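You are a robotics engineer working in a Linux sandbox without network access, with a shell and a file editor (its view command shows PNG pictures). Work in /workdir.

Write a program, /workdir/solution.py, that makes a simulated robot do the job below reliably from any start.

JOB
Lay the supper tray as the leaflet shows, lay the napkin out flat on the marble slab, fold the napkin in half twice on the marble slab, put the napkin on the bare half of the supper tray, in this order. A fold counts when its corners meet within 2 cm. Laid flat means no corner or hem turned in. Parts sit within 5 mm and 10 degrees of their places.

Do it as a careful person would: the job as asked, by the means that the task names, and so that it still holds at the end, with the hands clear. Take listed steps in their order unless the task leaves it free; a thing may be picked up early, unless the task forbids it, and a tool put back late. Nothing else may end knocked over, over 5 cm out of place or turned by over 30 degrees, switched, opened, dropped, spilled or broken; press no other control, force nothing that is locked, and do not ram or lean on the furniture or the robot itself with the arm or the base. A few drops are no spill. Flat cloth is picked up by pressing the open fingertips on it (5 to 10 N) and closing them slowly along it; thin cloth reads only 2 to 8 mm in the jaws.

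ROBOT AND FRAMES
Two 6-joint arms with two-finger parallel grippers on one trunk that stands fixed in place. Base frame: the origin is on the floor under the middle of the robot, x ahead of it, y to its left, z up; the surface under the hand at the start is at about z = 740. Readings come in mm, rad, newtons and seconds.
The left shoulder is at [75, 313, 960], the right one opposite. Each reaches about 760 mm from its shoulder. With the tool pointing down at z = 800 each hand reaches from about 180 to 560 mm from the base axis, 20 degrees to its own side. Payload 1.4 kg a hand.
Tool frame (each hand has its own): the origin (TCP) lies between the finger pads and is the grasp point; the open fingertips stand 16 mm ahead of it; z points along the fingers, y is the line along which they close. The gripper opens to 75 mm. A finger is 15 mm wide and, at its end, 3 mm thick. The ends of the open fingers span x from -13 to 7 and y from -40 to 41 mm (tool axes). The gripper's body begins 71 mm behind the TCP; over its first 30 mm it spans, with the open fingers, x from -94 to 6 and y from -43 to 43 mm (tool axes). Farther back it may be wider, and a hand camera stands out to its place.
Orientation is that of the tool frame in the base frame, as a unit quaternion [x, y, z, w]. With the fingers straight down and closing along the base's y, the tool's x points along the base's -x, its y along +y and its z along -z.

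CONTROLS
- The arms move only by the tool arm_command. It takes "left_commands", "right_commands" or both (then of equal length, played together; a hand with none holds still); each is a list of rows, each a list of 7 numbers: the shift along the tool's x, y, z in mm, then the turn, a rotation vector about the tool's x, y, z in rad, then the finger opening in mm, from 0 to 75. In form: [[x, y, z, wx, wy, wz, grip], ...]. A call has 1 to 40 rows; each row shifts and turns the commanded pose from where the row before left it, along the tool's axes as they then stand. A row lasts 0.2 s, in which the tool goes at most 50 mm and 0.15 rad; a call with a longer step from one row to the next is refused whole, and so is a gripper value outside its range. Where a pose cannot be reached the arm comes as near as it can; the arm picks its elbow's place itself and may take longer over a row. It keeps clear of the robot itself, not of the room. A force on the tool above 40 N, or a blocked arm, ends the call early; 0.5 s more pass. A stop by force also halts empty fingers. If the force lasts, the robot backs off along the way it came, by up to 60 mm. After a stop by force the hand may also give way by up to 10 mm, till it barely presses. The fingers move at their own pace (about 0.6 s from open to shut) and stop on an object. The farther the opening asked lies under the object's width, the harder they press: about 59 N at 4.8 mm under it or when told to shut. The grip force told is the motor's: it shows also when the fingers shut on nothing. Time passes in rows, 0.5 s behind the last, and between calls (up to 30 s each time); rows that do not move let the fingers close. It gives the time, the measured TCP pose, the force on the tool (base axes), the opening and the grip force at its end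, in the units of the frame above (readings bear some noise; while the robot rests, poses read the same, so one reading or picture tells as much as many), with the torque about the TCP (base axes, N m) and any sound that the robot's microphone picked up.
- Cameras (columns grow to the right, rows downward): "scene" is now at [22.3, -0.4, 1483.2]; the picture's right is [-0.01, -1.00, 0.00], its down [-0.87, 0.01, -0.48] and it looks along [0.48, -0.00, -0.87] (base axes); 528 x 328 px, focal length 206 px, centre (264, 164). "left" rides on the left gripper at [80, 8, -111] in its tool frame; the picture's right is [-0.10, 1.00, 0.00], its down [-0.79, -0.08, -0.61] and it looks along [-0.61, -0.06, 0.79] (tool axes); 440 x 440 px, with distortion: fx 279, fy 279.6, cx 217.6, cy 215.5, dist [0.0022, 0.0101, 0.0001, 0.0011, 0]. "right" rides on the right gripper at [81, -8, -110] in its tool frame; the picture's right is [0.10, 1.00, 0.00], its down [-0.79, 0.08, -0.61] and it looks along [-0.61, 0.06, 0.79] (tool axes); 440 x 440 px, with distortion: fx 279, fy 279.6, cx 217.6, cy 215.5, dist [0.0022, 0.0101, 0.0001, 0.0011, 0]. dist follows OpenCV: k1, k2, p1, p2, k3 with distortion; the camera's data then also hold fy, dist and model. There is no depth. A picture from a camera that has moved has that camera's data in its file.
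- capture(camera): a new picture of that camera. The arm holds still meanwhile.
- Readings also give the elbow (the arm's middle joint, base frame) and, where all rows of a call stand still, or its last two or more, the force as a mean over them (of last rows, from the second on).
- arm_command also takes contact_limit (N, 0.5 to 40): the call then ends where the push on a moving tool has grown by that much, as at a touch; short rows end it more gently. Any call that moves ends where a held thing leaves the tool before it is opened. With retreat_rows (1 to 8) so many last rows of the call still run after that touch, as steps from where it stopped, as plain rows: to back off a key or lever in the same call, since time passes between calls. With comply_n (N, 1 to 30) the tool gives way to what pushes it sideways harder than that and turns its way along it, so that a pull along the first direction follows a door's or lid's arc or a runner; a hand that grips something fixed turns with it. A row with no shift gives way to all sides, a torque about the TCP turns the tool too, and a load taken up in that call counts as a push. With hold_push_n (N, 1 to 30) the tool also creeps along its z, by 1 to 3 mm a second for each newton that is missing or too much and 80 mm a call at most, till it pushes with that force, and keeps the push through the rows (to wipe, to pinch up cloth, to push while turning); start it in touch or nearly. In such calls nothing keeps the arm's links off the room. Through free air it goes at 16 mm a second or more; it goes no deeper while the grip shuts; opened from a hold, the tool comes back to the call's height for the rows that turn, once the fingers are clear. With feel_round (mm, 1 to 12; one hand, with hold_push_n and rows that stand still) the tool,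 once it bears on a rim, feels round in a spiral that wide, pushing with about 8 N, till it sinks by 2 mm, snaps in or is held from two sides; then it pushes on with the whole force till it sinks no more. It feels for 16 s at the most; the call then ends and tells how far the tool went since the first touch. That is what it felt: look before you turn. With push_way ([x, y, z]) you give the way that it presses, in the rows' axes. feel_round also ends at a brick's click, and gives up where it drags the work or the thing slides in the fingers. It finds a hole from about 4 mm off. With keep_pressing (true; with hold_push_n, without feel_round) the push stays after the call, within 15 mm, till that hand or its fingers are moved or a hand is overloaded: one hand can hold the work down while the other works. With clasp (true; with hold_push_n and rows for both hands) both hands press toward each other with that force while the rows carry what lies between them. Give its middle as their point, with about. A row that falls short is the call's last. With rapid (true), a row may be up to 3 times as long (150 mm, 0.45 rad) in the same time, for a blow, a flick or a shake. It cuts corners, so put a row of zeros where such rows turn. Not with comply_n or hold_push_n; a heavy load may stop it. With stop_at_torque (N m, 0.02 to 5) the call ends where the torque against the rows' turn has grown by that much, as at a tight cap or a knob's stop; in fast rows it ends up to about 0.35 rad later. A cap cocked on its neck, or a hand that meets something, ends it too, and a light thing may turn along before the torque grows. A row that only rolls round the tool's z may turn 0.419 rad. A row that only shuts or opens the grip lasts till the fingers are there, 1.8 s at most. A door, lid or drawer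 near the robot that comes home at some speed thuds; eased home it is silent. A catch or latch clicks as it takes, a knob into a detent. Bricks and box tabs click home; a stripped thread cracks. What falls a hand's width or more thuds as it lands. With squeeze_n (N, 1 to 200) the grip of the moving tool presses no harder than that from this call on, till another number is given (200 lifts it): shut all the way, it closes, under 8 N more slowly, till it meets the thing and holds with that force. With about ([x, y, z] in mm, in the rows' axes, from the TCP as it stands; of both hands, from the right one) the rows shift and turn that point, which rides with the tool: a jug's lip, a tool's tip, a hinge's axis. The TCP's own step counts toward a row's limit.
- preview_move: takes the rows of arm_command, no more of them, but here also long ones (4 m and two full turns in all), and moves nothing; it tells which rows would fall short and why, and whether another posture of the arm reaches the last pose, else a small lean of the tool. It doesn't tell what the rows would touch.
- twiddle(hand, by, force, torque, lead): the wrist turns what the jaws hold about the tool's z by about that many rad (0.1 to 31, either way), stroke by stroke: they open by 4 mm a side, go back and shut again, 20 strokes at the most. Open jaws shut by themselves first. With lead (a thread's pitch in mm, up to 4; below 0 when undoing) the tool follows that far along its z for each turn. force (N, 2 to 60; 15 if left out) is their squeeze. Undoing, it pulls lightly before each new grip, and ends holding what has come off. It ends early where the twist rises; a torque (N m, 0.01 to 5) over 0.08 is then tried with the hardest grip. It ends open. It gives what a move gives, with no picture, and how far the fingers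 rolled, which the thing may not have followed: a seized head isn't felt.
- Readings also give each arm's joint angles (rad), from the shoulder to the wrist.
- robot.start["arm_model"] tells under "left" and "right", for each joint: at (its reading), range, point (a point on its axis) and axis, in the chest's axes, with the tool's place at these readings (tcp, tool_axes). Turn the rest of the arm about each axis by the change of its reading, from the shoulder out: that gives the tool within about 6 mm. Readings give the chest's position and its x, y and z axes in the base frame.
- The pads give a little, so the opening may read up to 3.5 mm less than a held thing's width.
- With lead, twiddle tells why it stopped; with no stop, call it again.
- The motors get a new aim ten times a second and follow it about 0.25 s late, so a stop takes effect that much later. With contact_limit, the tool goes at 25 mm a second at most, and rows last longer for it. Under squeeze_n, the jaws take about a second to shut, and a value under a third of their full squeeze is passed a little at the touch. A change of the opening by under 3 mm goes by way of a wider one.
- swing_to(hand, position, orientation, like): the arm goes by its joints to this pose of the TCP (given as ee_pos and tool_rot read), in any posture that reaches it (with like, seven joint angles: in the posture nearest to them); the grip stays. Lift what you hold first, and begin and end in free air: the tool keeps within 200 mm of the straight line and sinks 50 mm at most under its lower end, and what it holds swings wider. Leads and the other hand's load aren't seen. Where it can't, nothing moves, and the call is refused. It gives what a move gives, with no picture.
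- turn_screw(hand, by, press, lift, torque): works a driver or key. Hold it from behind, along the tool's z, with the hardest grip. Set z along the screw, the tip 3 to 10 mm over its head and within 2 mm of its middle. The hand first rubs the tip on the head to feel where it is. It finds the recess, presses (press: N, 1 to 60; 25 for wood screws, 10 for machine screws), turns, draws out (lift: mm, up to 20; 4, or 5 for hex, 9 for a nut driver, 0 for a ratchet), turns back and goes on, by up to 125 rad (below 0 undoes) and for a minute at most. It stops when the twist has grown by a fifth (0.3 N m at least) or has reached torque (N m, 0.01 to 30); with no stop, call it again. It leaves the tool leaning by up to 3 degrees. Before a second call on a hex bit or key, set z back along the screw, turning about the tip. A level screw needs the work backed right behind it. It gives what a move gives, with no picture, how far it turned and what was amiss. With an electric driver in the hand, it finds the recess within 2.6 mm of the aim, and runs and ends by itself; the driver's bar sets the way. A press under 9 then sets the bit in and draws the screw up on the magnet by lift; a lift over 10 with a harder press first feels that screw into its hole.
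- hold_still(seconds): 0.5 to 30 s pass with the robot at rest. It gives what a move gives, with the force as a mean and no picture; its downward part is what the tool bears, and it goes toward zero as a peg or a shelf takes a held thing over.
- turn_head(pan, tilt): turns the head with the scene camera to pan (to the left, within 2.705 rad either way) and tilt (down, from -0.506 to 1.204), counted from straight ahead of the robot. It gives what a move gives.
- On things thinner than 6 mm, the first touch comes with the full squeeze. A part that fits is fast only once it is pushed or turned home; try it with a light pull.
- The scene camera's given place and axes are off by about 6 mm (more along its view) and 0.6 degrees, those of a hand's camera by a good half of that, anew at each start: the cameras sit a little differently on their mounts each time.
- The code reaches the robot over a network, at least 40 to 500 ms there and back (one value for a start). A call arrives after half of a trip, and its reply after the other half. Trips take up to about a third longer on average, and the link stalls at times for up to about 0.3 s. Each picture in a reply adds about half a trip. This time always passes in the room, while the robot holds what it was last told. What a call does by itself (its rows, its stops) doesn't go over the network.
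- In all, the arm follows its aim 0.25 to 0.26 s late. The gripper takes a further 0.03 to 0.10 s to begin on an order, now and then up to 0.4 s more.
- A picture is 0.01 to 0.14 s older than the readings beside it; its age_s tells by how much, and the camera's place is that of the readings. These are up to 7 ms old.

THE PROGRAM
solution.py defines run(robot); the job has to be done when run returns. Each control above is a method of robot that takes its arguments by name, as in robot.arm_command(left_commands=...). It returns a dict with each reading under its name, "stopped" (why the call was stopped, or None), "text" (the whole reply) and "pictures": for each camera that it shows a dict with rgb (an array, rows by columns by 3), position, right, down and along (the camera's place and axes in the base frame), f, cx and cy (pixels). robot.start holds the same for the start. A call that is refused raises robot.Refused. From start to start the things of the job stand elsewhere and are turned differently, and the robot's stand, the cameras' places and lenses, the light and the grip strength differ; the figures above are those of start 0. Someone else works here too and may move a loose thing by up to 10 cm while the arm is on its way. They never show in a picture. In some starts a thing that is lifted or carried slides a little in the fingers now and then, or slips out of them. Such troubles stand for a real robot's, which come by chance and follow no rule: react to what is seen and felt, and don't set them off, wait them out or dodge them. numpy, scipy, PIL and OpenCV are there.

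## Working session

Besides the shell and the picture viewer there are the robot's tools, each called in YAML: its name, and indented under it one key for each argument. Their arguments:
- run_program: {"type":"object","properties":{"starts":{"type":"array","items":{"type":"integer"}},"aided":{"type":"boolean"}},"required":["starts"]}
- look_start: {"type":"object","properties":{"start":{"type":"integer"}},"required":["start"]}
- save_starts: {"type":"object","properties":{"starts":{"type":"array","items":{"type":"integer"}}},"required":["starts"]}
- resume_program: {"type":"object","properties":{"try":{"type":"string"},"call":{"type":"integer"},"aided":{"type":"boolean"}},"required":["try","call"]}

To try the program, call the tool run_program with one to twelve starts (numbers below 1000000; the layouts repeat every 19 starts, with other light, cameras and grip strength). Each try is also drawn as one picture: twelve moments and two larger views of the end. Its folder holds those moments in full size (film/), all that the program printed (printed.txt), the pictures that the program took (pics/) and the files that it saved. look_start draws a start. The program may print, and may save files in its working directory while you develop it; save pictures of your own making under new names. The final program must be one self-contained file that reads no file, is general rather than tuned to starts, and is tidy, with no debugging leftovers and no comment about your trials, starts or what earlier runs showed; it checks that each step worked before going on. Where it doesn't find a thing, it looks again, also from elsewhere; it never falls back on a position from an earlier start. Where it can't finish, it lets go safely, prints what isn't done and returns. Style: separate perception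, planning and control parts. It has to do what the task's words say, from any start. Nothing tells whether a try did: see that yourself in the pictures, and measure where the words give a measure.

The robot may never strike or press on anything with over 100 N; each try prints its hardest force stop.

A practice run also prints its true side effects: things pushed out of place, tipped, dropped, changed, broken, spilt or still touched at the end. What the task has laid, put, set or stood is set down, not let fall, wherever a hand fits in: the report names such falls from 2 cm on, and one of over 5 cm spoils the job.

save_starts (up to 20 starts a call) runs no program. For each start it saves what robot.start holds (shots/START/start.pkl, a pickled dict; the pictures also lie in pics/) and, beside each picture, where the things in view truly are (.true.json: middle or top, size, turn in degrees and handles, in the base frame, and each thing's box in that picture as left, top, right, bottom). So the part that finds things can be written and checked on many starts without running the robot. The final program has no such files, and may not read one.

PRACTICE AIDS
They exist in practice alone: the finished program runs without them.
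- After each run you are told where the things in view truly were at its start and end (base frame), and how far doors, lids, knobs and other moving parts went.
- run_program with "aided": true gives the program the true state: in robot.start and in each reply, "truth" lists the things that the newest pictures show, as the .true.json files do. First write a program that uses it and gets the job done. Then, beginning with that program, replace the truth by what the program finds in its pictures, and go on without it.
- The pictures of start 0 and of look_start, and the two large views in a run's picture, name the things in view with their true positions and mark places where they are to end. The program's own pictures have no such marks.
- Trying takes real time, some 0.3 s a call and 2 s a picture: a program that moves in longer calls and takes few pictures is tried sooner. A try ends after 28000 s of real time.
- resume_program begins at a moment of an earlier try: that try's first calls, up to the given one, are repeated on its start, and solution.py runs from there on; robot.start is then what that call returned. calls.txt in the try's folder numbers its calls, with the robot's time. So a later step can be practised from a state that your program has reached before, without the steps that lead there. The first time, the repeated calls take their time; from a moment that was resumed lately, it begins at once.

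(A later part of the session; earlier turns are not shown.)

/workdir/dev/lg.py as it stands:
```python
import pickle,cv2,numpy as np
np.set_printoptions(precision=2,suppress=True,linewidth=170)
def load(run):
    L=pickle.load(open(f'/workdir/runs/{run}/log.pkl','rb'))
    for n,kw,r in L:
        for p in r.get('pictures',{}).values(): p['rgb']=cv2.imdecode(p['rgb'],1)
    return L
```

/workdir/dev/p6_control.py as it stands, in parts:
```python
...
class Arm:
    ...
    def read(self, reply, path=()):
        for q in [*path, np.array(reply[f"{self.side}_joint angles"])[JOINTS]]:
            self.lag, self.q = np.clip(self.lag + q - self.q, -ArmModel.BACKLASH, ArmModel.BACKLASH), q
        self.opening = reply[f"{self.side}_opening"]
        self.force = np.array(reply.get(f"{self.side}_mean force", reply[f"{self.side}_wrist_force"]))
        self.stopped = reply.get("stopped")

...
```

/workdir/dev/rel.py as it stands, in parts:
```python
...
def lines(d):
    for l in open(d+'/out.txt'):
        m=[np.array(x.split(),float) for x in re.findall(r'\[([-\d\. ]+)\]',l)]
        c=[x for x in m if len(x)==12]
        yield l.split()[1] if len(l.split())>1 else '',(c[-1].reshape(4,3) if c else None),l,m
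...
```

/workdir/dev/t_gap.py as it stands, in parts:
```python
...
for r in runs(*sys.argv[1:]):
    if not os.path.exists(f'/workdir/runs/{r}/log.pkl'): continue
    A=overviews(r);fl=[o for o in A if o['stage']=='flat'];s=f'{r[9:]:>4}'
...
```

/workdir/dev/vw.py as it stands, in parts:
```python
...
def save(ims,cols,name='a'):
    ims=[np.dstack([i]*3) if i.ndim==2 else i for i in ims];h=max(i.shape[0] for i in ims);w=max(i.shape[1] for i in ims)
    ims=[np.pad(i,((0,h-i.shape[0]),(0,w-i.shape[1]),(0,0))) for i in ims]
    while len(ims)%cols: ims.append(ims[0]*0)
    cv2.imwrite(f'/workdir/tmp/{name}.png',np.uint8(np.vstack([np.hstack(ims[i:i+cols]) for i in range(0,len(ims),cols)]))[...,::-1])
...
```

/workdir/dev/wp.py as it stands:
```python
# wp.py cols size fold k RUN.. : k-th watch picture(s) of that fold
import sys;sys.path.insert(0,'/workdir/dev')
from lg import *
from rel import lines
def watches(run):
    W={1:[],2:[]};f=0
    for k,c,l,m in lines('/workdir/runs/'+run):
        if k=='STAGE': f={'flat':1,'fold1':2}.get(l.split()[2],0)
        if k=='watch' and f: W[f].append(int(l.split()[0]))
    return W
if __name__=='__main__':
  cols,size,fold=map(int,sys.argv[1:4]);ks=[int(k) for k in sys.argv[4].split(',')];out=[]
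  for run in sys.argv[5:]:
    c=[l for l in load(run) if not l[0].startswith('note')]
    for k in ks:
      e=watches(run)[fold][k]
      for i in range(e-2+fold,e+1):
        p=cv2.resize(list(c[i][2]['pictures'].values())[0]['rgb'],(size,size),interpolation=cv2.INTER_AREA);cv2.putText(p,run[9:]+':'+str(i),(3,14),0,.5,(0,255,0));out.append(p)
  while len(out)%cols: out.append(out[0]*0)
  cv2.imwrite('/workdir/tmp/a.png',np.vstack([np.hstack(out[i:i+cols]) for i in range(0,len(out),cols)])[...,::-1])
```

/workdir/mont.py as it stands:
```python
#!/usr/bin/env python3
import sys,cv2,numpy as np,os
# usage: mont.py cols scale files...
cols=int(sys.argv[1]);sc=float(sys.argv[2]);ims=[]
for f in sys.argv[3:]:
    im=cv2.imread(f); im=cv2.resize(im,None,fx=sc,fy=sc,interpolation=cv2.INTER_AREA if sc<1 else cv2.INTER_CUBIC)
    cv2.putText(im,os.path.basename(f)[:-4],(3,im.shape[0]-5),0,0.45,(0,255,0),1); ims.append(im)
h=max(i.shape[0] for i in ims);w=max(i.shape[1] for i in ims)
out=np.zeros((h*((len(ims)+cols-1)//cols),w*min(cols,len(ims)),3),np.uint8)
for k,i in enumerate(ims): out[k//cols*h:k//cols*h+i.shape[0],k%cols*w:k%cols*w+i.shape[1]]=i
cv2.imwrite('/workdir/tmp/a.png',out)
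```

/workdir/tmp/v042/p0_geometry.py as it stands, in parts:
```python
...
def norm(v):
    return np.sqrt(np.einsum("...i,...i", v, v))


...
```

```bash
cd /workdir; cat dev/rel.py | head -30; cat > dev/t_p2.py <<'E'
import sys,glob,re,numpy as np
sys.path.insert(0,'/workdir/dev')
from rel import lines
R=[]
for n in sys.argv[1:]:
  for d in sorted(glob.glob(f'/workdir/runs/{n}_*')):
    I=None;e={}
    for k,c,l,m in lines(d):
        if c is not None: C=c
        if k=='STAGE' and 'flat' in l and I is None: I=np.argsort(np.arctan2(*(C-C.mean(0))[:,1::-1].T)%(2*np.pi));e['flat']=C[I];continue
        if I is None: continue
        c=C[I]
        if k=='LOOK' and 'fold2' not in e: e['prev']=e.get('last');e['last']=c
        if k=='pinch' and 'fold2' not in e: e['p']=[float(v) for v in re.findall(r'\((.*?)\)',l)[0].split(',')];e['pc']=c;e['tip']=np.array(re.findall(r'\] \[(.*?)\]',l)[0].split(),float);e['w']=[]
        if k=='watch' and 'fold2' not in e: e['w'].append((c,np.array(re.findall(r'\] \[(.*?)\]',l)[0].split(),float)))
        if k=='STAGE': e.setdefault(l.split()[2],c)
    if 'ironed' not in e: continue
    c=e['prev'];y=(c[0]-c[3])[:2];y/=np.linalg.norm(y);x=np.array([y[1],-y[0]]);M=np.array([[*x,0],[*y,0],[0,0,1]])
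    t=e['tip'];w,wt=e['w'][0];i=e['ironed']
    R.append((d[14:17]+d[23:],[e['p'][0]*10,e['p'][2],t[2],*M@(c[2]-c[3]),c[3][2],*M@(c[3]-t),*M@(e['pc'][2]-t),*M@(e['pc'][3]-t),*M@(w[2]-wt),*M@(w[3]-wt),*(M@(i[2]-i[3]))[:2]]))
print('        op tlt  tz| C-D       | Dz| D0-tip    | pinch C    | pinch D    | w1 C       | w1 D       | end C-D')
for nm,a in sorted(R,key=lambda r:r[1][0]): print(nm.ljust(6),''.join(f'{v:4.0f}'+'|'*(i in(2,5,6,9,12,15,18,21)) for i,v in enumerate(a)))
E
python3 dev/t_p2.py 042 044 047 048
```

```text
import sys,re,glob,numpy as np
np.set_printoptions(linewidth=200)
def lines(d):
    for l in open(d+'/out.txt'):
        m=[np.array(x.split(),float) for x in re.findall(r'\[([-\d\. ]+)\]',l)]
        c=[x for x in m if len(x)==12]
        yield l.split()[1] if len(l.split())>1 else '',(c[-1].reshape(4,3) if c else None),l,m
if __name__=='__main__':
  for d in sorted(glob.glob(f'runs/{sys.argv[1]}_*')):
    L=list(lines(d));print(d,[l for k,c,l,m in L if k=='variant'][0].strip())
    L=[x for x in L if x[1] is not None]
    for k,c,l,m in L[-int(sys.argv[2]):]:
        if k in('smoothed','motion'): continue
        print('  ',k.ljust(7),c[0].astype(int),*[(c[i]-c[0]).astype(int) for i in(1,2,3)],re.findall(r'\(.*?\)',l) if k=='pinch' else '',m[0].astype(int) if k in('pinch','landed','swept') else '')
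        op tlt  tz| C-D       | Dz| D0-tip    | pinch C    | pinch D    | w1 C       | w1 D       | end C-D
042125   18   0  11|-212 108   9|  10|  64 -33  -1|-147  71  12|  42 -35   4|-135  -4 -61|  42 -27   6|-152-111
042130   19   0  14|  13  10   7|   7|  55 -20  -7|  62  -8   9|  28 -23  -4|  62   9   8|  24 -21  -2|   2   8
044255   19   0  10|  -3  -1   8|   7|  69 -13  -3|  54 -18  23|  66 -17   5|  61 -12  20|  69  -2   3|  -7  33
042115   20   0   9|   1   0   3|   5|  75 -20  -4|  59 -16   7|  56 -20  -4|  64 -10  19|  49 -32   2| -11  10
047325   20   0  10|  -3  -2   7|   6|  64 -29  -4|  55 -21  14|  55 -18   1|  57 -21  12|  56 -16  -4|  -3  37
048349   21   0  15|  57 -13   6|   5|  -6 -13 -10|  37 -12   6|  -6  -2   5|  36  -8   6|  -7  -1   4|  25   6
042123   22   0  11|   2  -6   4|   6|  68 -15  -5|  50 -28  -6|  46 -18  -3|  47 -34   8|  22 -36 -18|  76  83
044216   22   0  13|   6   3   3|  11|  47 -30  -2|  52  -0  30|  46 -20  14|  50   7  27|  49 -13  11| -14  21
047287   22   0  12|   1   4   0|   1|  58 -41 -11|  57 -32  15|  44 -33  -2|  71 -13  17|  50 -29   1|   3   6
047288   22  -4  14|   3  -6   0|   6|  43 -22  -8|  25 -11  -2|  35  -9  -6|   5 -27 -30|  17 -30 -21| -20   0
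047293   22   0   9|  -4  -2   5|   7|  69 -26  -2|  55 -18  22|  55  -5  13|  56 -15  21|  56  -0   9|  -7  30
047326   22   0  11|  13   7   7|   6|  56 -27  -5|  44  -7  16|  30  -8  -6|  34 -25   7|  22  -9 -20|   5   7
048344   22   0   8|   9  10   0|   9|  59 -32   1|  60  -2  22|  39 -13  18|  59  11  14|  40 -17  12|  -1   6
048345   22   0  12|   5   8   9|   7|  57 -28  -5|  59  -1  20|  32 -18   1|  58  -7  21|  24 -21  -4|   2   3
048387   22   0  11| -22 -13  -8|  13|  72 -16   2|  48 -16  12|  73 -10  15|  51  -6  11|  73   3  10| -25  26
042114   23   0  11|   4   5  -2|  15|  74 -20   4|  60 -14  18|  57 -11  -7|  52 -17  23|  48 -16 -10|  43  59
042119   23   0  11|  -1  10  -5|   7|  58 -18  -4|  59   5  31|  53  18  23|  62  18  28|  50  29  20|   9   3
042129   23   0  13|   8   9  10|   6|  64 -26  -7|  40   4  47|  48   0  18|  39   3  47|  47  -1  18|  -0  20
047311   23   0  12|  -2  -8  -1|   7|  69 -18  -5|  58 -19   0|  56 -23  -4|  60 -14   2|  57 -20   4|  -9  10
047312   23   0  13|  31  16   3|   1|  47 -30 -12|  75 -10  23|  49 -17   3|  78   5  25|  49 -17   1|  23  -1
047330   23   0  11|  -3  -9 -11|  15|  60 -19   4|  51 -13  12|  49  -7   6|  47 -16  13|  46 -13   5| -17  22
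048364   23   0  11| -26  -8  -3|  13|  76 -21   2|  45 -18  10|  65  -8  21|  44 -17  11|  68 -10  12| -29  24
047292   24   0  12|  17   4   5|   7|  37 -31  -5|  62  -2  16|  34 -17   1|  61  10  19|  36 -14   1|  -3  12
047331   24   0  10|  -9  -3   4|   9|  73 -23  -1|  48 -25  10|  61 -23   8|  47 -29   8|  58 -28   9| -18  15
048350   24   0   9|  -4  -8   3|  11|  66 -27   2|  36 -20   0|  59 -20   4|  35 -20   1|  61 -17   9| -15  15
048363   24   0   9|  29  12   6|   2|  38 -37  -7|  55 -24   9|  22 -16  -5|  58 -17  11|  24 -12  -5|   5   7
048382   24   0  11|  11  12  -2|  10|  57 -34  -1|  58   2  34|  43 -14  23|  64  19   9|  43  -9  22|   6  -4
048383   24   0  11|  24  16 -10|  11|  49 -21   0|  54   3   6|  24   2   8|  47 -25  -7|  19 -10   8|   8   5
042132   25   0   9|  -5  -3  -2|   6|  72 -32  -3|  59 -23   8|  56 -29   5|  59 -21   1|  53 -33   2|  -1   2
044230   25   0  11|  -1  11  11|   7|  56 -34  -4|  52 -17  27|  43 -30  13|  58 -12  24|  37 -27   7|   5   6
042120   26   0   9|  27  22   4|   8|  50 -37  -1|  77 -11   6|  35 -19   5|  78   3  -7|  37 -16   4|  32 -17
044211   27   0  11|   7   6   1|   9|  62 -28  -2|  56  -4  31|  49  -1  24|  56   6  27|  50   7  20|  18  21
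044231   27   0  11|  -2   1   3|  13|  61 -21   2|  47 -14  26|  50 -19   9|  60 -15  15|  52 -14   8|  -2   5
048369   28   0  12| -19 -11  -2|  11|  57 -23  -1|  36 -18   8|  43 -10  15|  35 -15   8|  45  -7  12| -30  10
044217   29   0  10|  11   6   3|   9|  56 -31  -1|  63 -21   9|  43 -26   8|  65 -12   8|  46 -21   6|   5   1
047306   29   0   8|  10   6   2|   9|  56 -28   1|  55 -20  26|  48 -26  11|  63 -19  16|  49 -25  10|   2   6
044273   30   0  12|  11   4   4|   7|  55 -32  -5|  57 -19  16|  40 -16  12|  59 -16  13|  42 -15  10|   8   1
042118   31   0  11|  17  11   0|   8|  59 -38  -3|  64 -21  23|  41 -22  14|  70 -20  12|  45 -24   9|  13  -2
044236   31   0   9|   6   5   3|   8|  61 -29  -1|  63 -19  19|  54 -21  10|  63 -17  21|  56 -19  11|   2   3
044254   31   0  10|   3   6   8|   7|  58 -28  -3|  53 -17  26|  46 -22  15|  61 -12  22|  48 -22  14|  -0   3
048388   32   0  11|  13  11  -2|   4|  53 -32  -7|  61 -21  14|  46 -20   5|  64 -18  13|  48 -19   4|   7  -1
042126   35   0  13|  -2   6   7|   8|  71 -23  -5|  71 -17  20|  68 -20  11|  72 -21  13|  64 -34   0|  -3   3
044235   38   0  13|  14  -1   7|   1|  47 -23 -12|  55 -13  19|  39  -8   1|  57  -9  19|  39  -8   1|   4   8
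044274   38   0  12|   7   3   9|   8|  58 -28  -4|  65 -22  21|  53 -21  14|  68 -17  18|  55 -19  11|   4   4
```

```bash
cd /workdir/dev; python3 sv.py 048 fold1 100 170 1.5 3 344 345 350 382 383 388 364 387 363; cat cache.py
```

```text
# cached overview mosaics: (run, call, stage, Napkin-like data, true corners, open)
import sys;sys.path.insert(0,'/workdir/dev')
from vw import *
class FarTray:
    def distance(s,p): return np.full(p.shape[:-1],99.)
def overviews(run):
    f=f'/workdir/tmp/o_{run}.pkl'
    if not os.path.exists(f):
        out=[]
        for i,vs,m,C,o in looks(run):
            g=S.Grid(m-260,m+260);pts=g.points(m[2]+3);red,seen=S.mosaic(vs,pts,lambda v:v.redness);rgb=np.uint8(S.mosaic(vs,pts,lambda v:v.rgb)[0])
            out.append(dict(run=run,call=i,m=m,C=C,open=o,red=np.float16(red),seen=seen,rgb=cv2.imencode('.jpg',rgb)[1],tray=np.array(vs[-1].truth['supper tray']['centre']),eye=[v.place for v in vs]))
        pickle.dump(out,open(f,'wb'))
    O=pickle.load(open(f,'rb'));st={int(l.split()[0]):l.split()[2] for l in open(f'/workdir/runs/{run}/out.txt') if ' STAGE ' in l}
    for o in O: o['stage']=st.get(o['call'],'')
    return O
def napkin(o):
    L=np.log(S.blur(cv2.imdecode(o['rgb'],1),.7)+6);y=L@[0,2,-2];m=o['seen']&(np.abs(o['red'])<.1)&(L[...,1]>4.6)
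    it=iter([np.float32(o['red']),y-np.percentile(y[m],15)-.02]);keep=S.mosaic;S.mosaic=lambda *a:(next(it),o['seen'])
    try: return S.Napkin([],o['m'],S.Box(o['tray'],[170,115,11]))
    finally: S.mosaic=keep
def runs(*ns): return [d.split('/')[-1] for n in ns for d in sorted(glob.glob(f'/workdir/runs/{n}_*'))]
if __name__=='__main__':
    for r in runs(*sys.argv[1:]): overviews(r)
```

View /workdir/tmp/a.png

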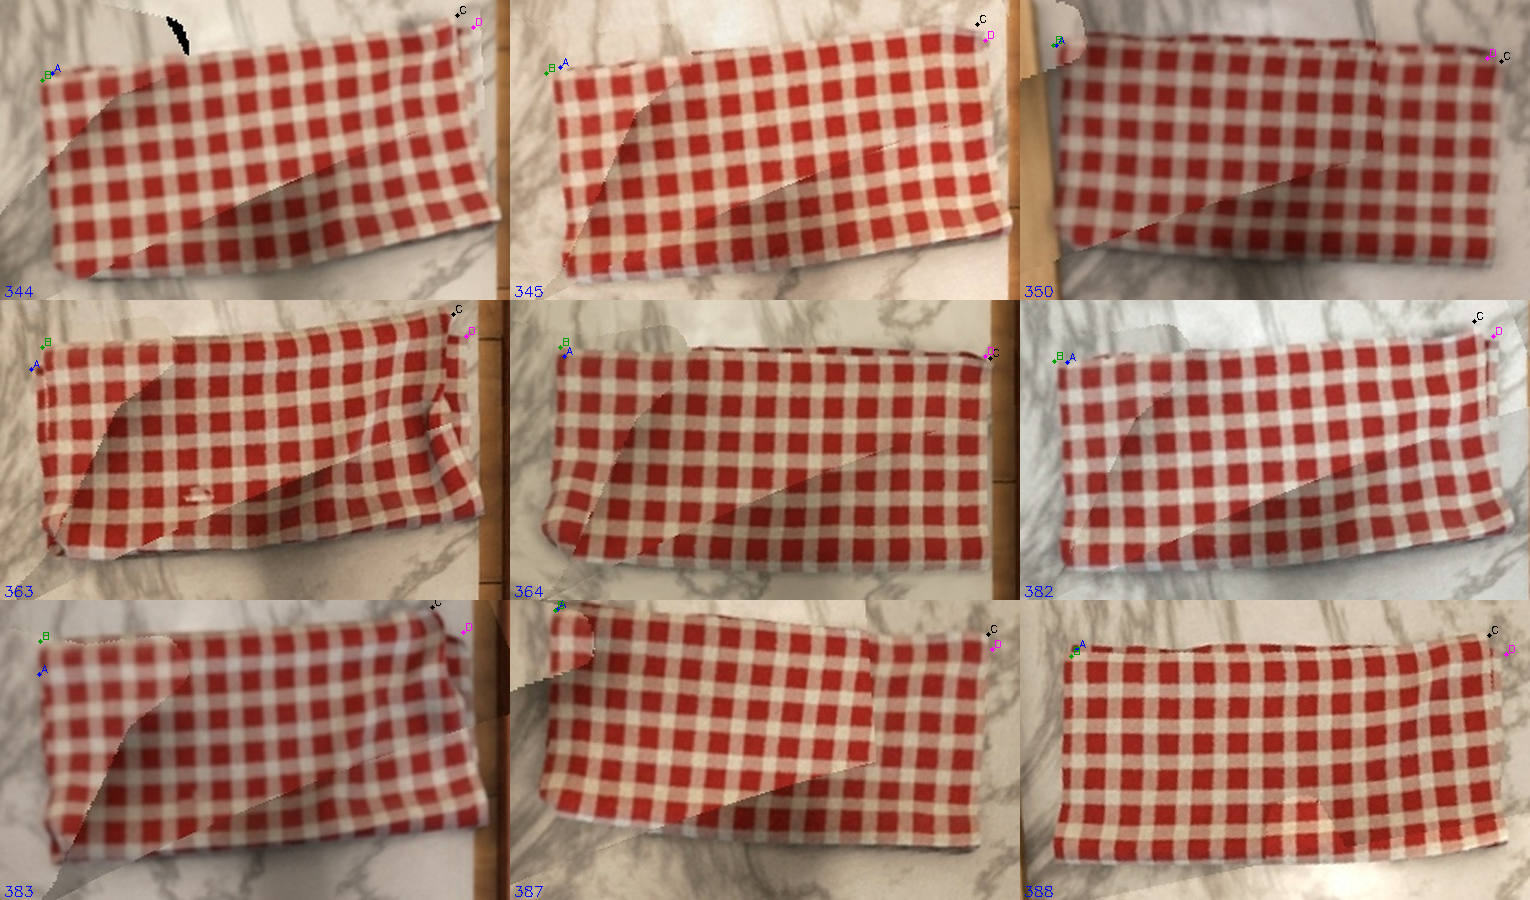

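```bash
cd /workdir; fs=""; for s in 344 345 350 382 383 388; do d=runs/048_start$s; c=$(sed -n '/STAGE fold1/,$p' $d/out.txt | grep watch | head -1 | cut -d' ' -f1); fs="$fs $d/pics/$(printf %03d $c)_left.png"; done; python3 mont.py 3 1.15 $fs
```

```text
[ WARN:0@0.008] global loadsave.cpp:275 findDecoder imread_('runs/048_start344/pics/184_left.png'): can't open/read file: check file path/integrity
Traceback (most recent call last):
  File "/workdir/mont.py", line 6, in <module>
    im=cv2.imread(f); im=cv2.resize(im,None,fx=sc,fy=sc,interpolation=cv2.INTER_AREA if sc<1 else cv2.INTER_CUBIC)
                         ~~~~~~~~~~^^^^^^^^^^^^^^^^^^^^^^^^^^^^^^^^^^^^^^^^^^^^^^^^^^^^^^^^^^^^^^^^^^^^^^^^^^^^^^^
cv2.error: OpenCV(4.12.0) /io/opencv/modules/imgproc/src/resize.cpp:4208: error: (-215:Assertion failed) !ssize.empty() in function 'resize'
```

View /workdir/tmp/a.png

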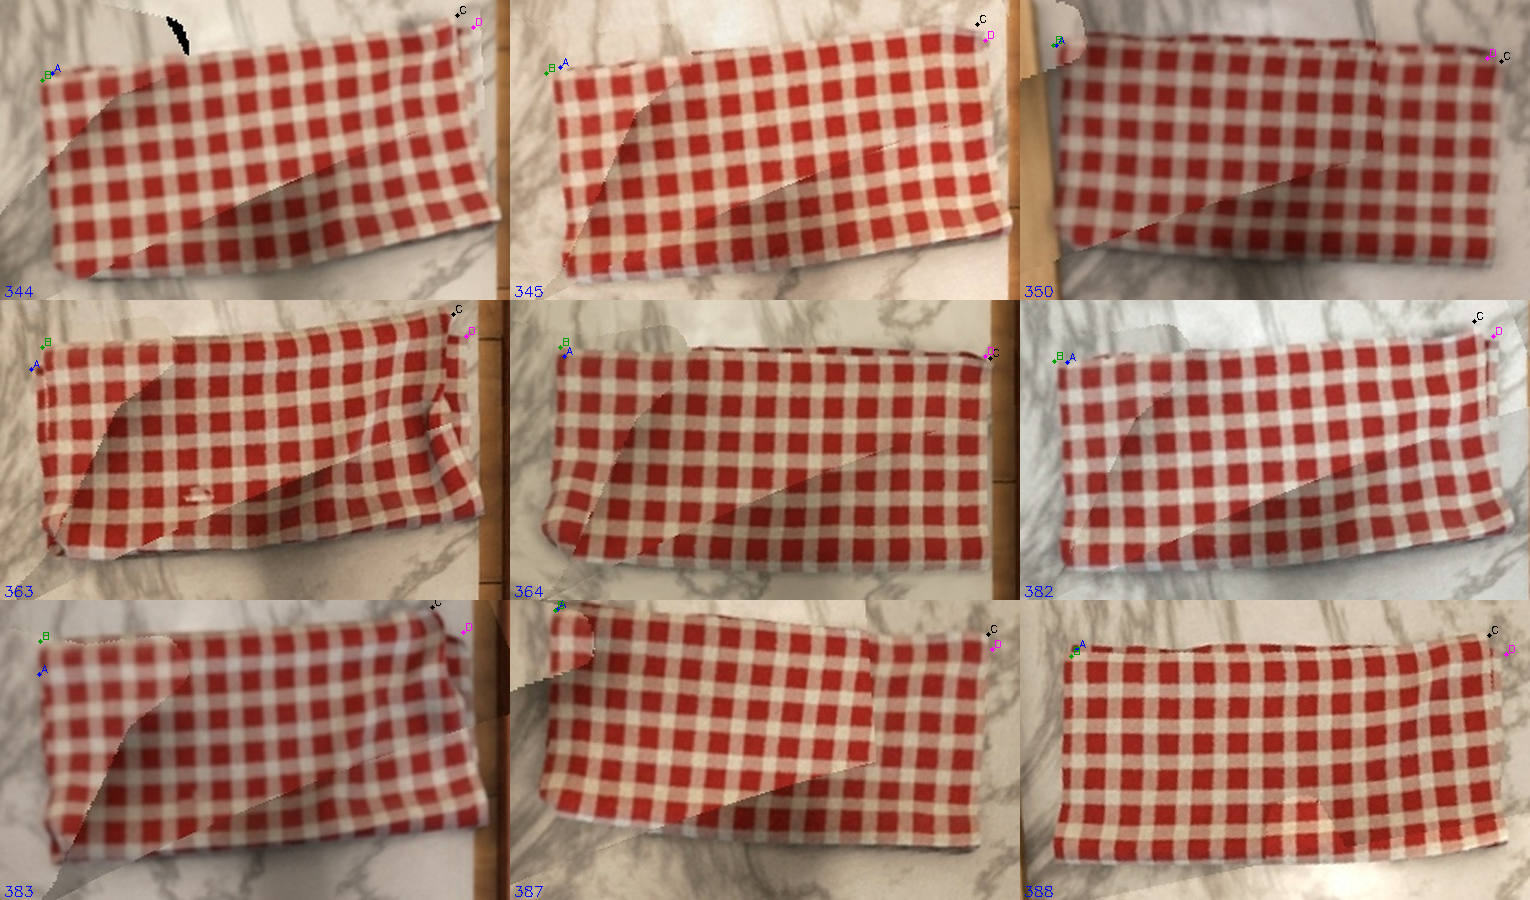

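```bash
cd /workdir; cat dev/wq.py dev/vw.py; ls runs/048_start344/pics | grep png | tail -32 | tr '\n' ' '; grep -n capture runs/048_start344/calls.txt | tail -30 | cut -d: -f2| cut -d' ' -f1 | tr '\n' ' '
```

```text
# wq.py hand k NNN.. : crops at the fingertips in the k-th watch of fold 1, sorted by the outcome
from wp import *
import glob
h,k=int(sys.argv[1]),int(sys.argv[2]);R=[]
for n in sys.argv[3:]:
  for d in sorted(glob.glob(f'/workdir/runs/{n}_*')):
    run=d.split('/')[-1];I=None;e=None;tip=None
    for kk,c,l,m in lines(d):
        if c is not None: C=c
        if kk=='STAGE' and 'flat' in l and I is None: I=np.argsort(np.arctan2(*(C-C.mean(0))[:,1::-1].T)%(2*np.pi))
        if kk=='landed' and I is not None and tip is None and len(m[0])==6: tip=m[0][3*h:3*h+3]-C[I][(0,3)[h]]
        if kk=='STAGE' and 'fold1' in l and e is None: e=(C[I][1]-C[I][0],C[I][2]-C[I][3])
    if e is None or tip is None: continue
    try: c=[l for l in load(run) if not l[0].startswith('note')]
    except Exception: continue
    p=list(c[watches(run)[1][k]-1+h][2]['pictures'].values())[0]['rgb'][0:260,130:310].copy()
    cv2.putText(p,run[1:3]+':'+run[9:],(3,14),0,.45,(0,120,0));cv2.putText(p,f'{e[0][0]:.0f} {e[1][0]:.0f} s{e[h][0]-tip[0]:.0f}',(3,250),0,.55,(0,255,0),2);R.append((e[h][0]-tip[0],p))
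out=[p for _,p in sorted(R,key=lambda r:r[0])];cols=9
while len(out)%cols: out.append(out[0]*0)
cv2.imwrite('/workdir/tmp/a.png',np.vstack([np.hstack(out[i:i+cols]) for i in range(0,len(out),cols)])[...,::-1])
# offline: calibrated Views of a run
import sys,pickle,importlib,types;sys.path.insert(0,'/workdir/dev')
from lg import *
import glob,os
S=types.ModuleType('S')
exec(compile(''.join(open(f).read() for f in sorted(glob.glob('/workdir/dev/p[0-9]*.py'))),'S','exec'),S.__dict__)
S.P=lambda *a:print(*a,end=' ')
def views(run,base=None):
    L=load(run);B=load(base) if base else L
    M={s:S.ArmModel(B[0][2],s) for s in('left','right')};er=[kw for n,kw,r in B if n=='note:models'][-1]
    old=len(er['left']['errors'])<22
    for s in M: M[s].errors=M[s].errors if old else er[s]['errors']
    V={};i=-1;T={}
    for n,kw,r in L:
        if n.startswith('note'): continue
        i+=1;T={**T,**{t['name']:t for t in r.get('truth') or []}}
        if n=='capture' and kw['camera']!='scene':
            s=kw['camera'];v=V[i]=S.View(r['pictures'][s],M[s],np.array(last[s+'_joint angles'])[S.JOINTS],last[s+'_opening']);v.truth=T
        elif 'left_joint angles' in r: last=r
    for s in M: M[s].white=S.find_white([V[k] for k in V if k<=37 and V[k].model.side==s])
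    cf=f'/workdir/tmp/e_{run}.pkl'
    if old and os.path.exists(cf):
        for s,e in pickle.load(open(cf,'rb')).items(): M[s].errors=e
        for w in V.values(): w.locate()
    elif old:
        W=[V[k] for k in V if k<=37];cal=S.Calibration(M.values())
        for w in W: cal.add(w)
        for m in M.values(): cal.tips[m.side]=S.find_fingertips([w for w in W if w.model is m and w.opening>70])
        cal.solve();tb=S.Table(W);cal.decks=[tb.board,S.Box(tb.tray.middle-[0,0,7],[160,105,4],tb.tray.axes)];cal.solve((2,1.2,.8,.6,.6,.6))
        for w in V.values(): w.locate()
        pickle.dump({s:M[s].errors for s in M},open(cf,'wb'))
    return V
def top(im): return np.ascontiguousarray(im[::-1,::-1])
def save(ims,cols,name='a'):
    ims=[np.dstack([i]*3) if i.ndim==2 else i for i in ims];h=max(i.shape[0] for i in ims);w=max(i.shape[1] for i in ims)
    ims=[np.pad(i,((0,h-i.shape[0]),(0,w-i.shape[1]),(0,0))) for i in ims]
    while len(ims)%cols: ims.append(ims[0]*0)
    cv2.imwrite(f'/workdir/tmp/{name}.png',np.uint8(np.vstack([np.hstack(ims[i:i+cols]) for i in range(0,len(ims),cols)]))[...,::-1])
def looks(run):
    """(call, views, middle, true corners) of each overview; cached"""
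    L=load(run);V=views(run);i=-1;out=[]
    for n,kw,r in L:
        if not n.startswith('note'): i+=1
        if n=='note:napkin':
            vs=[V[k] for k in sorted(V) if k<=i][-kw['count']:];out.append((i,vs,out[-1][2] if kw['slab'] is None else kw['slab'],np.array(vs[-1].truth['napkin']['own_corners']),vs[-1].truth['napkin']['lies_open']))
    return out
138_left.png 140_left.png 143_left.png 157_left.png 159_left.png 161_left.png 169_left.png 172_left.png 183_left.png 184_right.png 186_left.png 187_right.png 211_left.png 213_left.png 222_left.png 224_left.png 230_left.png 232_left.png 245_left.png 247_left.png 254_left.png 263_left.png 265_left.png 274_left.png 284_left.png 286_left.png 295_left.png 304_left.png 306_left.png 314_left.png 322_left.png 324_left.png 114 126 128 130 137 139 149 150 152 153 174 176 184 186 191 193 205 207 213 221 223 231 241 243 251 259 261 269 276 278 
```

```bash
cd /workdir/dev; cat > fr.py <<'E'
# fr.py NNN after_stage keyword k offset cols scale starts.. : raw pictures at the k-th log line with the keyword after a stage
import sys;sys.path.insert(0,'/workdir/dev')
from vw import *
n,stage,key,k,off,cols,sc=sys.argv[1:8];ims=[]
for d in sorted(glob.glob(f'/workdir/runs/{n}_*')):
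    r=d.split('/')[-1]
    if sys.argv[8:] and r[9:] not in sys.argv[8:]: continue
    try:
        t=open(d+'/out.txt').read().split('STAGE '+stage)[1].split('\n')[1:];c=[int(l.split()[0]) for l in t if key in l][int(k)]
        L=[l for l in pickle.load(open(d+'/log.pkl','rb')) if not l[0].startswith('note')]
    except Exception as e: continue
    p=[l for l in L[:c+1] if l[2]['pictures']][-1-int(off)];im=cv2.imdecode(list(p[2]['pictures'].values())[0]['rgb'],1)
    im=cv2.resize(im,None,fx=float(sc),fy=float(sc),interpolation=cv2.INTER_CUBIC);cv2.putText(im,r[9:],(3,16),0,.6,(0,255,0),2);ims.append(im)
save(ims,int(cols))
E
python3 fr.py 048 fold1 watch 0 0 3 1.15 344 345 350 382 383 388
```

```text
(no output)
```

View /workdir/tmp/a.png

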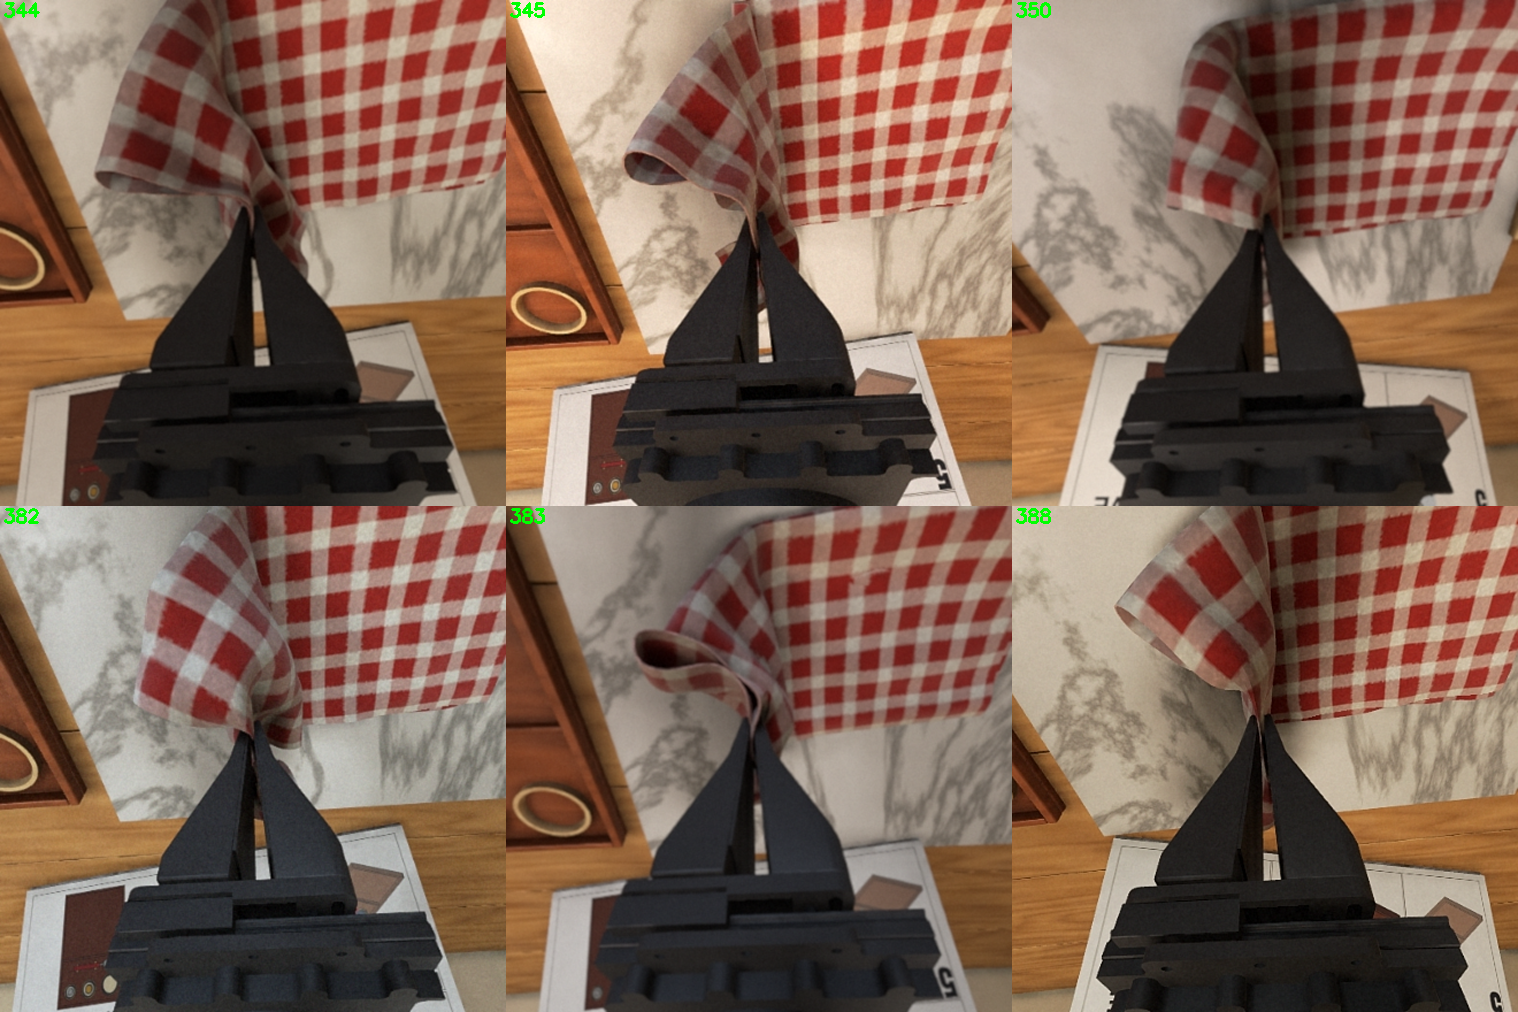

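```bash
cd /workdir; diff runs/044_start211/solution.py runs/048_start344/solution.py | grep -v "^>" | cut -c1-200 | head -90; for d in runs/044_*; do echo $d $(grep variant $d/out.txt) $(sed -n '/STAGE fold1/,$p' $d/out.txt | grep pinch | head -1 | cut -c1-50); done
```

```text
900c900
<         cloth = self.cover(red, points, 1)
---
914,916c914,918
<     def cover(self, red, points, step):
<         """1 where the napkin lies, on a grid of that step; the tray is reddish too."""
<         cloth = np.uint8(red > np.where(self.tray.distance(points) < 14, 0.55, 0.1)) & cv2.dilate(np.uint8(red > 0.6), disc(22 // step))
---
973a976,985
989c1001
<         return points[seen][some], cloth_looks(red, self.cover(red, now, 2), 2)[seen][some]
---
1045a1058,1060
1309a1325,1330
1631a1653,1659
1699c1727
<         grips = np.linspace(openings[0], openings[-1], int((np.ptp(openings) or 40) / 4.5) + 3)
---
1715c1743,1744
<         drive(commands, np.r_[[grips[0]] * 6, grips], lead=False)
---
1747c1776
<         self.glide(arms, [20 * UP, 55 * UP - 20 * wishes[0][1]], 12)
---
1798c1827,1828
<                 return self.note_solids()
---
1977a2008,2019
2024a2067,2075
2027,2028c2078
<         hands = self.hands
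<         for arm in sorted(hands.both, key=Arm.holds):
---
2030,2038c2080,2085
<                 outward = unit(at_height(arm.tips(), TABLE_Z) - self.middle)
<                 if arm.tips()[2] > TABLE_Z + 60:
<                     outward = unit([-1, 0.7 if arm is hands.left else -0.7, 0])
<                     hands.park(hands.other(arm))
<                     hands.carry([arm], [[(self.middle + d * outward + z * UP, arm.axes())]
<                                         for d, z in ((-60, 240), (130, 12))], 20)
<                 hands.let_go([arm], outward)
<             elif arm.tips()[2] < TABLE_Z + 70:
<                 hands.glide([arm], [60 * UP], 15, PINCH_OPENING)
---
2087c2134
<     def stroke(self, point, outward):
---
2092c2139
<                 return self.hands.smooth([arm], [(point, outward)])
---
2167a2215,2216
2202a2252,2268
2205c2271
<         hands = self.hands
---
2211c2277
<                                   drag=92, bite=self.V['bite1'], dip=0.5, stubs=(20, 35), aside=4, height=17, lean=0)
---
2218,2219c2284,2286
<         (hem,), forward = self.fold([self.hands.left], [(0, 1, self.V['inset'])], lift=[(0, 25, 0), (30, 62, 0), (80, 85, 0)],
<                                     drag=9, bite=self.V['bite2'], dip=2, stubs=(35,), aside=0, height=self.V['z2'], lean=1.1)
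---
2244c2311
<                 return
---
2254,2255c2321,2322
<     def put_on_tray(self):
<         bare = self.tray.point([-64, 0, 8])
---
2261c2328
<                 return
---
2300c2367
<     undone = ["lay the tray", "lay the napkin flat", "fold it twice", "put it on the tray"]
---
2307,2309c2374,2381
<         for step in (napkin_work.lay_flat, napkin_work.fold_twice, napkin_work.put_on_tray):
<             step()
<             undone.pop(0)
---
2311a2384,2385
2392,2394c2466,2485
< NapkinWork.V=dict(bite1=29,bite2=(31,34)[n%2],inset=76,z2=(18,25)[n//2%2])
< before(TrayWork,'lay_all',lambda s:P('variant',n))
< 
---
2396c2487,2501
<     H,W=setup(robot);P('variant',n);W.lay_flat();W.fold_twice();W.put_on_tray();quiet(H)
---
runs/044_start211 37 variant 4 161 pinch [(2.7, -4, 0)] [382 177 11] [450 427
runs/044_start212 37 variant 7 H,W=setup(robot);P('variant',n);W.lay_flat();W.fold_twice();W.put_on_tray();quiet(H)
runs/044_start216 37 variant 9 165 pinch [(9.8, -9, 0)] [377 164 12] [481 407
runs/044_start217 37 variant 8 167 pinch [(2.9, -9, 0)] [379 25 10] [452 271
runs/044_start230 37 variant 10 175 pinch [(2.5, 2, 0)] [418 195 11] [452 445 1
runs/044_start231 37 variant 11 148 pinch [(2.7, -6, 0)] [367 174 11] [442 424
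runs/044_start235 37 variant 6 151 pinch [(7.0, 0, 0)] [370 163 12] [456 411 2
runs/044_start236 37 variant 0 160 pinch [(3.1, -7, 0)] [379 32 9] [473 273
runs/044_start254 37 variant 2 155 pinch [(3.1, -1, 0)] [385 170 10] [447 420
runs/044_start255 37 variant 1 187 pinch [(1.9, -2, 0)] [381 8 10] [458 266
runs/044_start273 37 variant 5 159 pinch [(3.0, -1, 0)] [368 158 12] [440 402
runs/044_start274 37 variant 3 148 pinch [(3.8, -3, 0)] [384 20 12] [463 262
```

```bash
cd /workdir; python3 - <<'E'
import cv2,numpy as np
ims=[]
for s in(344,345,350,363,382,383):
    im=cv2.imread(f'runs/048_start{s}/pics/000_scene.png');ims.append(cv2.resize(im[110:230,130:260],None,fx=4,fy=4,interpolation=cv2.INTER_CUBIC))
cv2.imwrite('tmp/a.png',np.vstack([np.hstack(ims[:3]),np.hstack(ims[3:])]))
E
cat dev/land.py dev/t_top3.py
```

```text
# cache of in-hand views of the folds
from cache import *
from rel import lines
import copy
def folds(run):
    f=f'/workdir/tmp/l_{run}.pkl'
    if not os.path.exists(f):
        V=views(run);I=None;E=[]
        for k,c,l,m in lines('/workdir/runs/'+run):
            if c is not None: C=c
            if k=='STAGE' and 'flat' in l: I=np.argsort(np.arctan2(*(C-C.mean(0))[:,1::-1].T)%(2*np.pi))
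            if I is None: continue
            if k=='pinch': E.append(dict(n=len(m[0])//3,watch=[],run=run,call=int(l.split()[0])))
            if E and k=='watch':
                i=int(l.split()[0]);E[-1]['watch'].append(([{a:b for a,b in V[j].__dict__.items() if a in('rgb','matrix','dist','opening','tool','place','axes','q')}|dict(white=V[j].model.white) for j in range(i-E[-1]['n']+1,i+1)],C[I]+[0,0,740],m[1].reshape(-1,3) if len(m)>2 else 0))
            elif E and k in('pinch','landed','opened','risen','smoothed','LOOK'): E[-1].setdefault(k,C[I]+[0,0,740])
        pickle.dump([e for e in E if 'opened' in e],open(f,'wb'))
    E=pickle.load(open(f,'rb'))
    for e in E:
        for w in e['watch']:
            for i,d in enumerate(w[0]):
                v=w[0][i]=S.View.__new__(S.View);v.__dict__=d;lg=np.log(S.blur(v.rgb,.7)+6);v.redness=lg@np.float32([1,-2,1])
    return E
def allfolds(n,*ns):
    for r in runs(*ns):
        if os.path.exists(f'/workdir/runs/{r}/log.pkl') and 'watch' in open(f'/workdir/runs/{r}/out.txt').read():
            for e in folds(r):
                if e['n']==n: yield e
if __name__=='__main__':
    ims=[]
    for e in allfolds(2,*sys.argv[2:]):
        vs,C,t=e['watch'][-1];y=S.unit((C[0]-C[3])*[1,1,0]);x=np.cross(y,S.UP);h=int(sys.argv[1])
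        a,b=np.mgrid[25:-185:-1,(35,125)[h]:(-125,-35)[h]:-1];o=S.at_height(C[(0,3)[h]],748)
        im=S.sample(vs[h].rgb,vs[h].project(o+a[...,None]*x+b[...,None]*y));im=np.uint8(np.clip(im*(200/np.percentile(im,95)),0,255))
        F=e['LOOK'];d=(F[1]-F[0],F[2]-F[3])[h];im=cv2.resize(im,None,fx=1.3,fy=1.3)
        for k in(25,25+144): cv2.line(im,(190 if h else 0,int(k*1.3)),(208 if h else 18,int(k*1.3)),(0,0,255))
        cv2.putText(im,f"{e['run'][9:]} {d@x:.0f},{d@y:.0f} t{(t[h]-o)@x:.0f}",(2,14),0,.5,(0,0,255));ims.append((d@x,im))
    save([i for _,i in sorted(ims,key=lambda a:a[0])],8)
exec(open('t_top.py').read().split('R=[]')[0])
import re
R=[]
for e in allfolds(2,'035','036','042'):
    vs,C,t=e['watch'][-1];y=S.unit((C[0]-C[3])*[1,1,0]);x=np.cross(y,S.UP);M=np.array([x,y,S.UP]).T
    for h in(0,1):
        o=C[(0,3)[h]];F=e['LOOK'];d=(F[1]-F[0],F[2]-F[3])[h]
        c,z,sl,yaw,a0,a1,sp,tip=top(vs[h],x,y,1-2*h)
        hem=(c-o)@x+.5*p;res=S.wrap(d@x-hem,p)
        T=lambda w:[v.tool[0]+v.tool[1]@S.TIPS for v in w[0]]
        R.append((h,d@x-res-(tip-o)@x,f"{e['run'][:3]} {e['run'][9:]:>4}{'LR'[h]} err {d@x:4.0f},{d@y:3.0f} stored {d@x-res-(tip-o)@x:3.0f} tip {tip.round()} "+' '.join(str(np.degrees(np.arcsin(w[0][h].tool[1][:,2]@M))[:2].round().astype(int)) for w in e['watch'][:2]+e['watch'][-1:])+f" BC {[int(norm(w[1][1]-w[1][2])) for w in e['watch'][:2]+e['watch'][-1:]]} tt {[int(norm(T(w)[0]-T(w)[1])) for w in e['watch'][:2]+e['watch'][-1:]]} A {a0:.2f} {a1:.2f}"))
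for r in sorted(R): 
    if r[0]: print(r[2])
```

View /workdir/tmp/a.png

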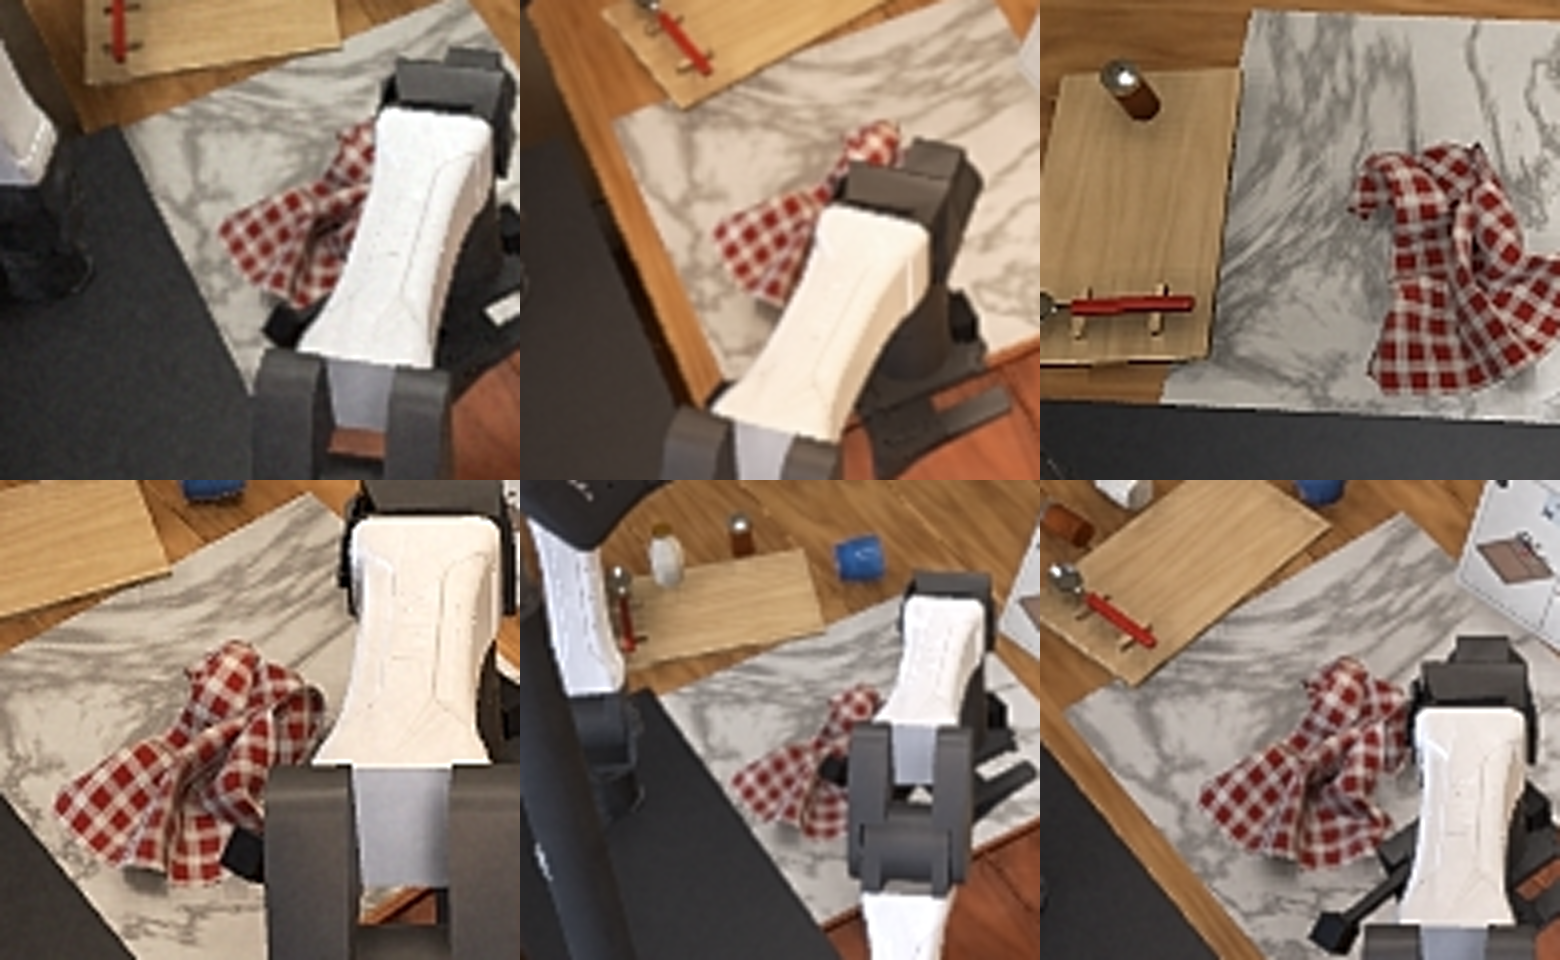

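```bash
cd /workdir/dev; cat t_top.py; time python3 land.py 1 044 048
```

```text
from land import *
norm=S.norm;p=S.CHECK_PITCH
def top(v,x,y,side):
    tip=v.tool[0]+v.tool[1]@S.TIPS
    a,b=np.mgrid[-100:-25:1.5,5:85:1.5];pts=S.at_height(tip,748)+a[...,None]*x-side*b[...,None]*y
    red,seen=S.mosaic([v],pts,lambda v:v.redness-v.white[1]);red=np.clip(red,0,.8)
    seen&=cv2.morphologyEx(np.uint8(red>.3),cv2.MORPH_CLOSE,np.ones((17,17)))>0
    r=red[seen]-red[seen].mean();rays=pts[seen]-v.place
    z,sl,yaw=S.combinations(np.arange(0,26,1.5),np.arange(-.3,.31,.05),np.arange(-.2,.21,.025))
    o=S.at_height(tip-60*x-side*20*y,740+z);U=S.unit(S.about(S.UP,yaw)@x+sl[:,None]*S.UP);W=S.about(S.UP,yaw)@y;n=np.cross(U,W)
    t=((o-v.place)*n).sum(1)[:,None]/(n@rays.T)
    A=[(np.exp(2j*np.pi/p*(t*(E@rays.T)+((v.place-o)*E).sum(1)[:,None]))@r)/len(r)/r.std() for E in(U,W)]
    k=(abs(A[0])+abs(A[1])).argmax()
    c=o[k]+(np.angle(A[0][k])*U[k]+np.angle(A[1][k])*W[k])*p/2/np.pi
    # spine
    a,b=np.mgrid[-150:-50:1,5:45:1];pts=S.at_height(tip,748)+a[...,None]*x-side*b[...,None]*y
    red,seen=S.mosaic([v],pts,lambda v:v.redness-v.white[1]);sp=a[:,0][((red>.12)&seen).sum(1)>5].min(initial=0)
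    return c,z[k],sl[k],yaw[k],abs(A[0][k]),abs(A[1][k]),tip+sp*x,tip
R=[]
for e in allfolds(2,'035','036','042'):
    vs,C,t=e['watch'][-1];y=S.unit((C[0]-C[3])*[1,1,0]);x=np.cross(y,S.UP)
    N=napkin([o for o in overviews(e['run']) if o['call']<e['call']][-1]);near=N.weave.corners[0,0]
    for h in(0,1):
        o=C[(0,3)[h]];F=e['LOOK'];d=(F[1]-F[0],F[2]-F[3])[h]
        try: c,z,sl,yaw,a0,a1,sp,tip=top(vs[h],x,y,1-2*h)
        except Exception as ex: print(ex);continue
        hem=(c-o)@x-near*p;res=S.wrap(d@x-hem,p)
        R.append((h,d@x,f"{e['run'][9:]:>4}{'LR'[h]} err {d@x:4.0f},{d@y:3.0f} tip {(tip-o)@x:4.0f} pred {d@x-res:5.1f} res {res:5.1f} spine {(sp-o)@x:5.0f} stored {d@x-res-(tip-o)@x:3.0f} z {z:4.1f} sl {sl:5.2f} yaw {yaw:5.2f} A {a0:.2f} {a1:.2f} {near} zb {o[2]-740:.0f}"))
for r in sorted(R): print(r[2])
real	0m7.248s
user	0m6.752s
sys	0m0.418s
```

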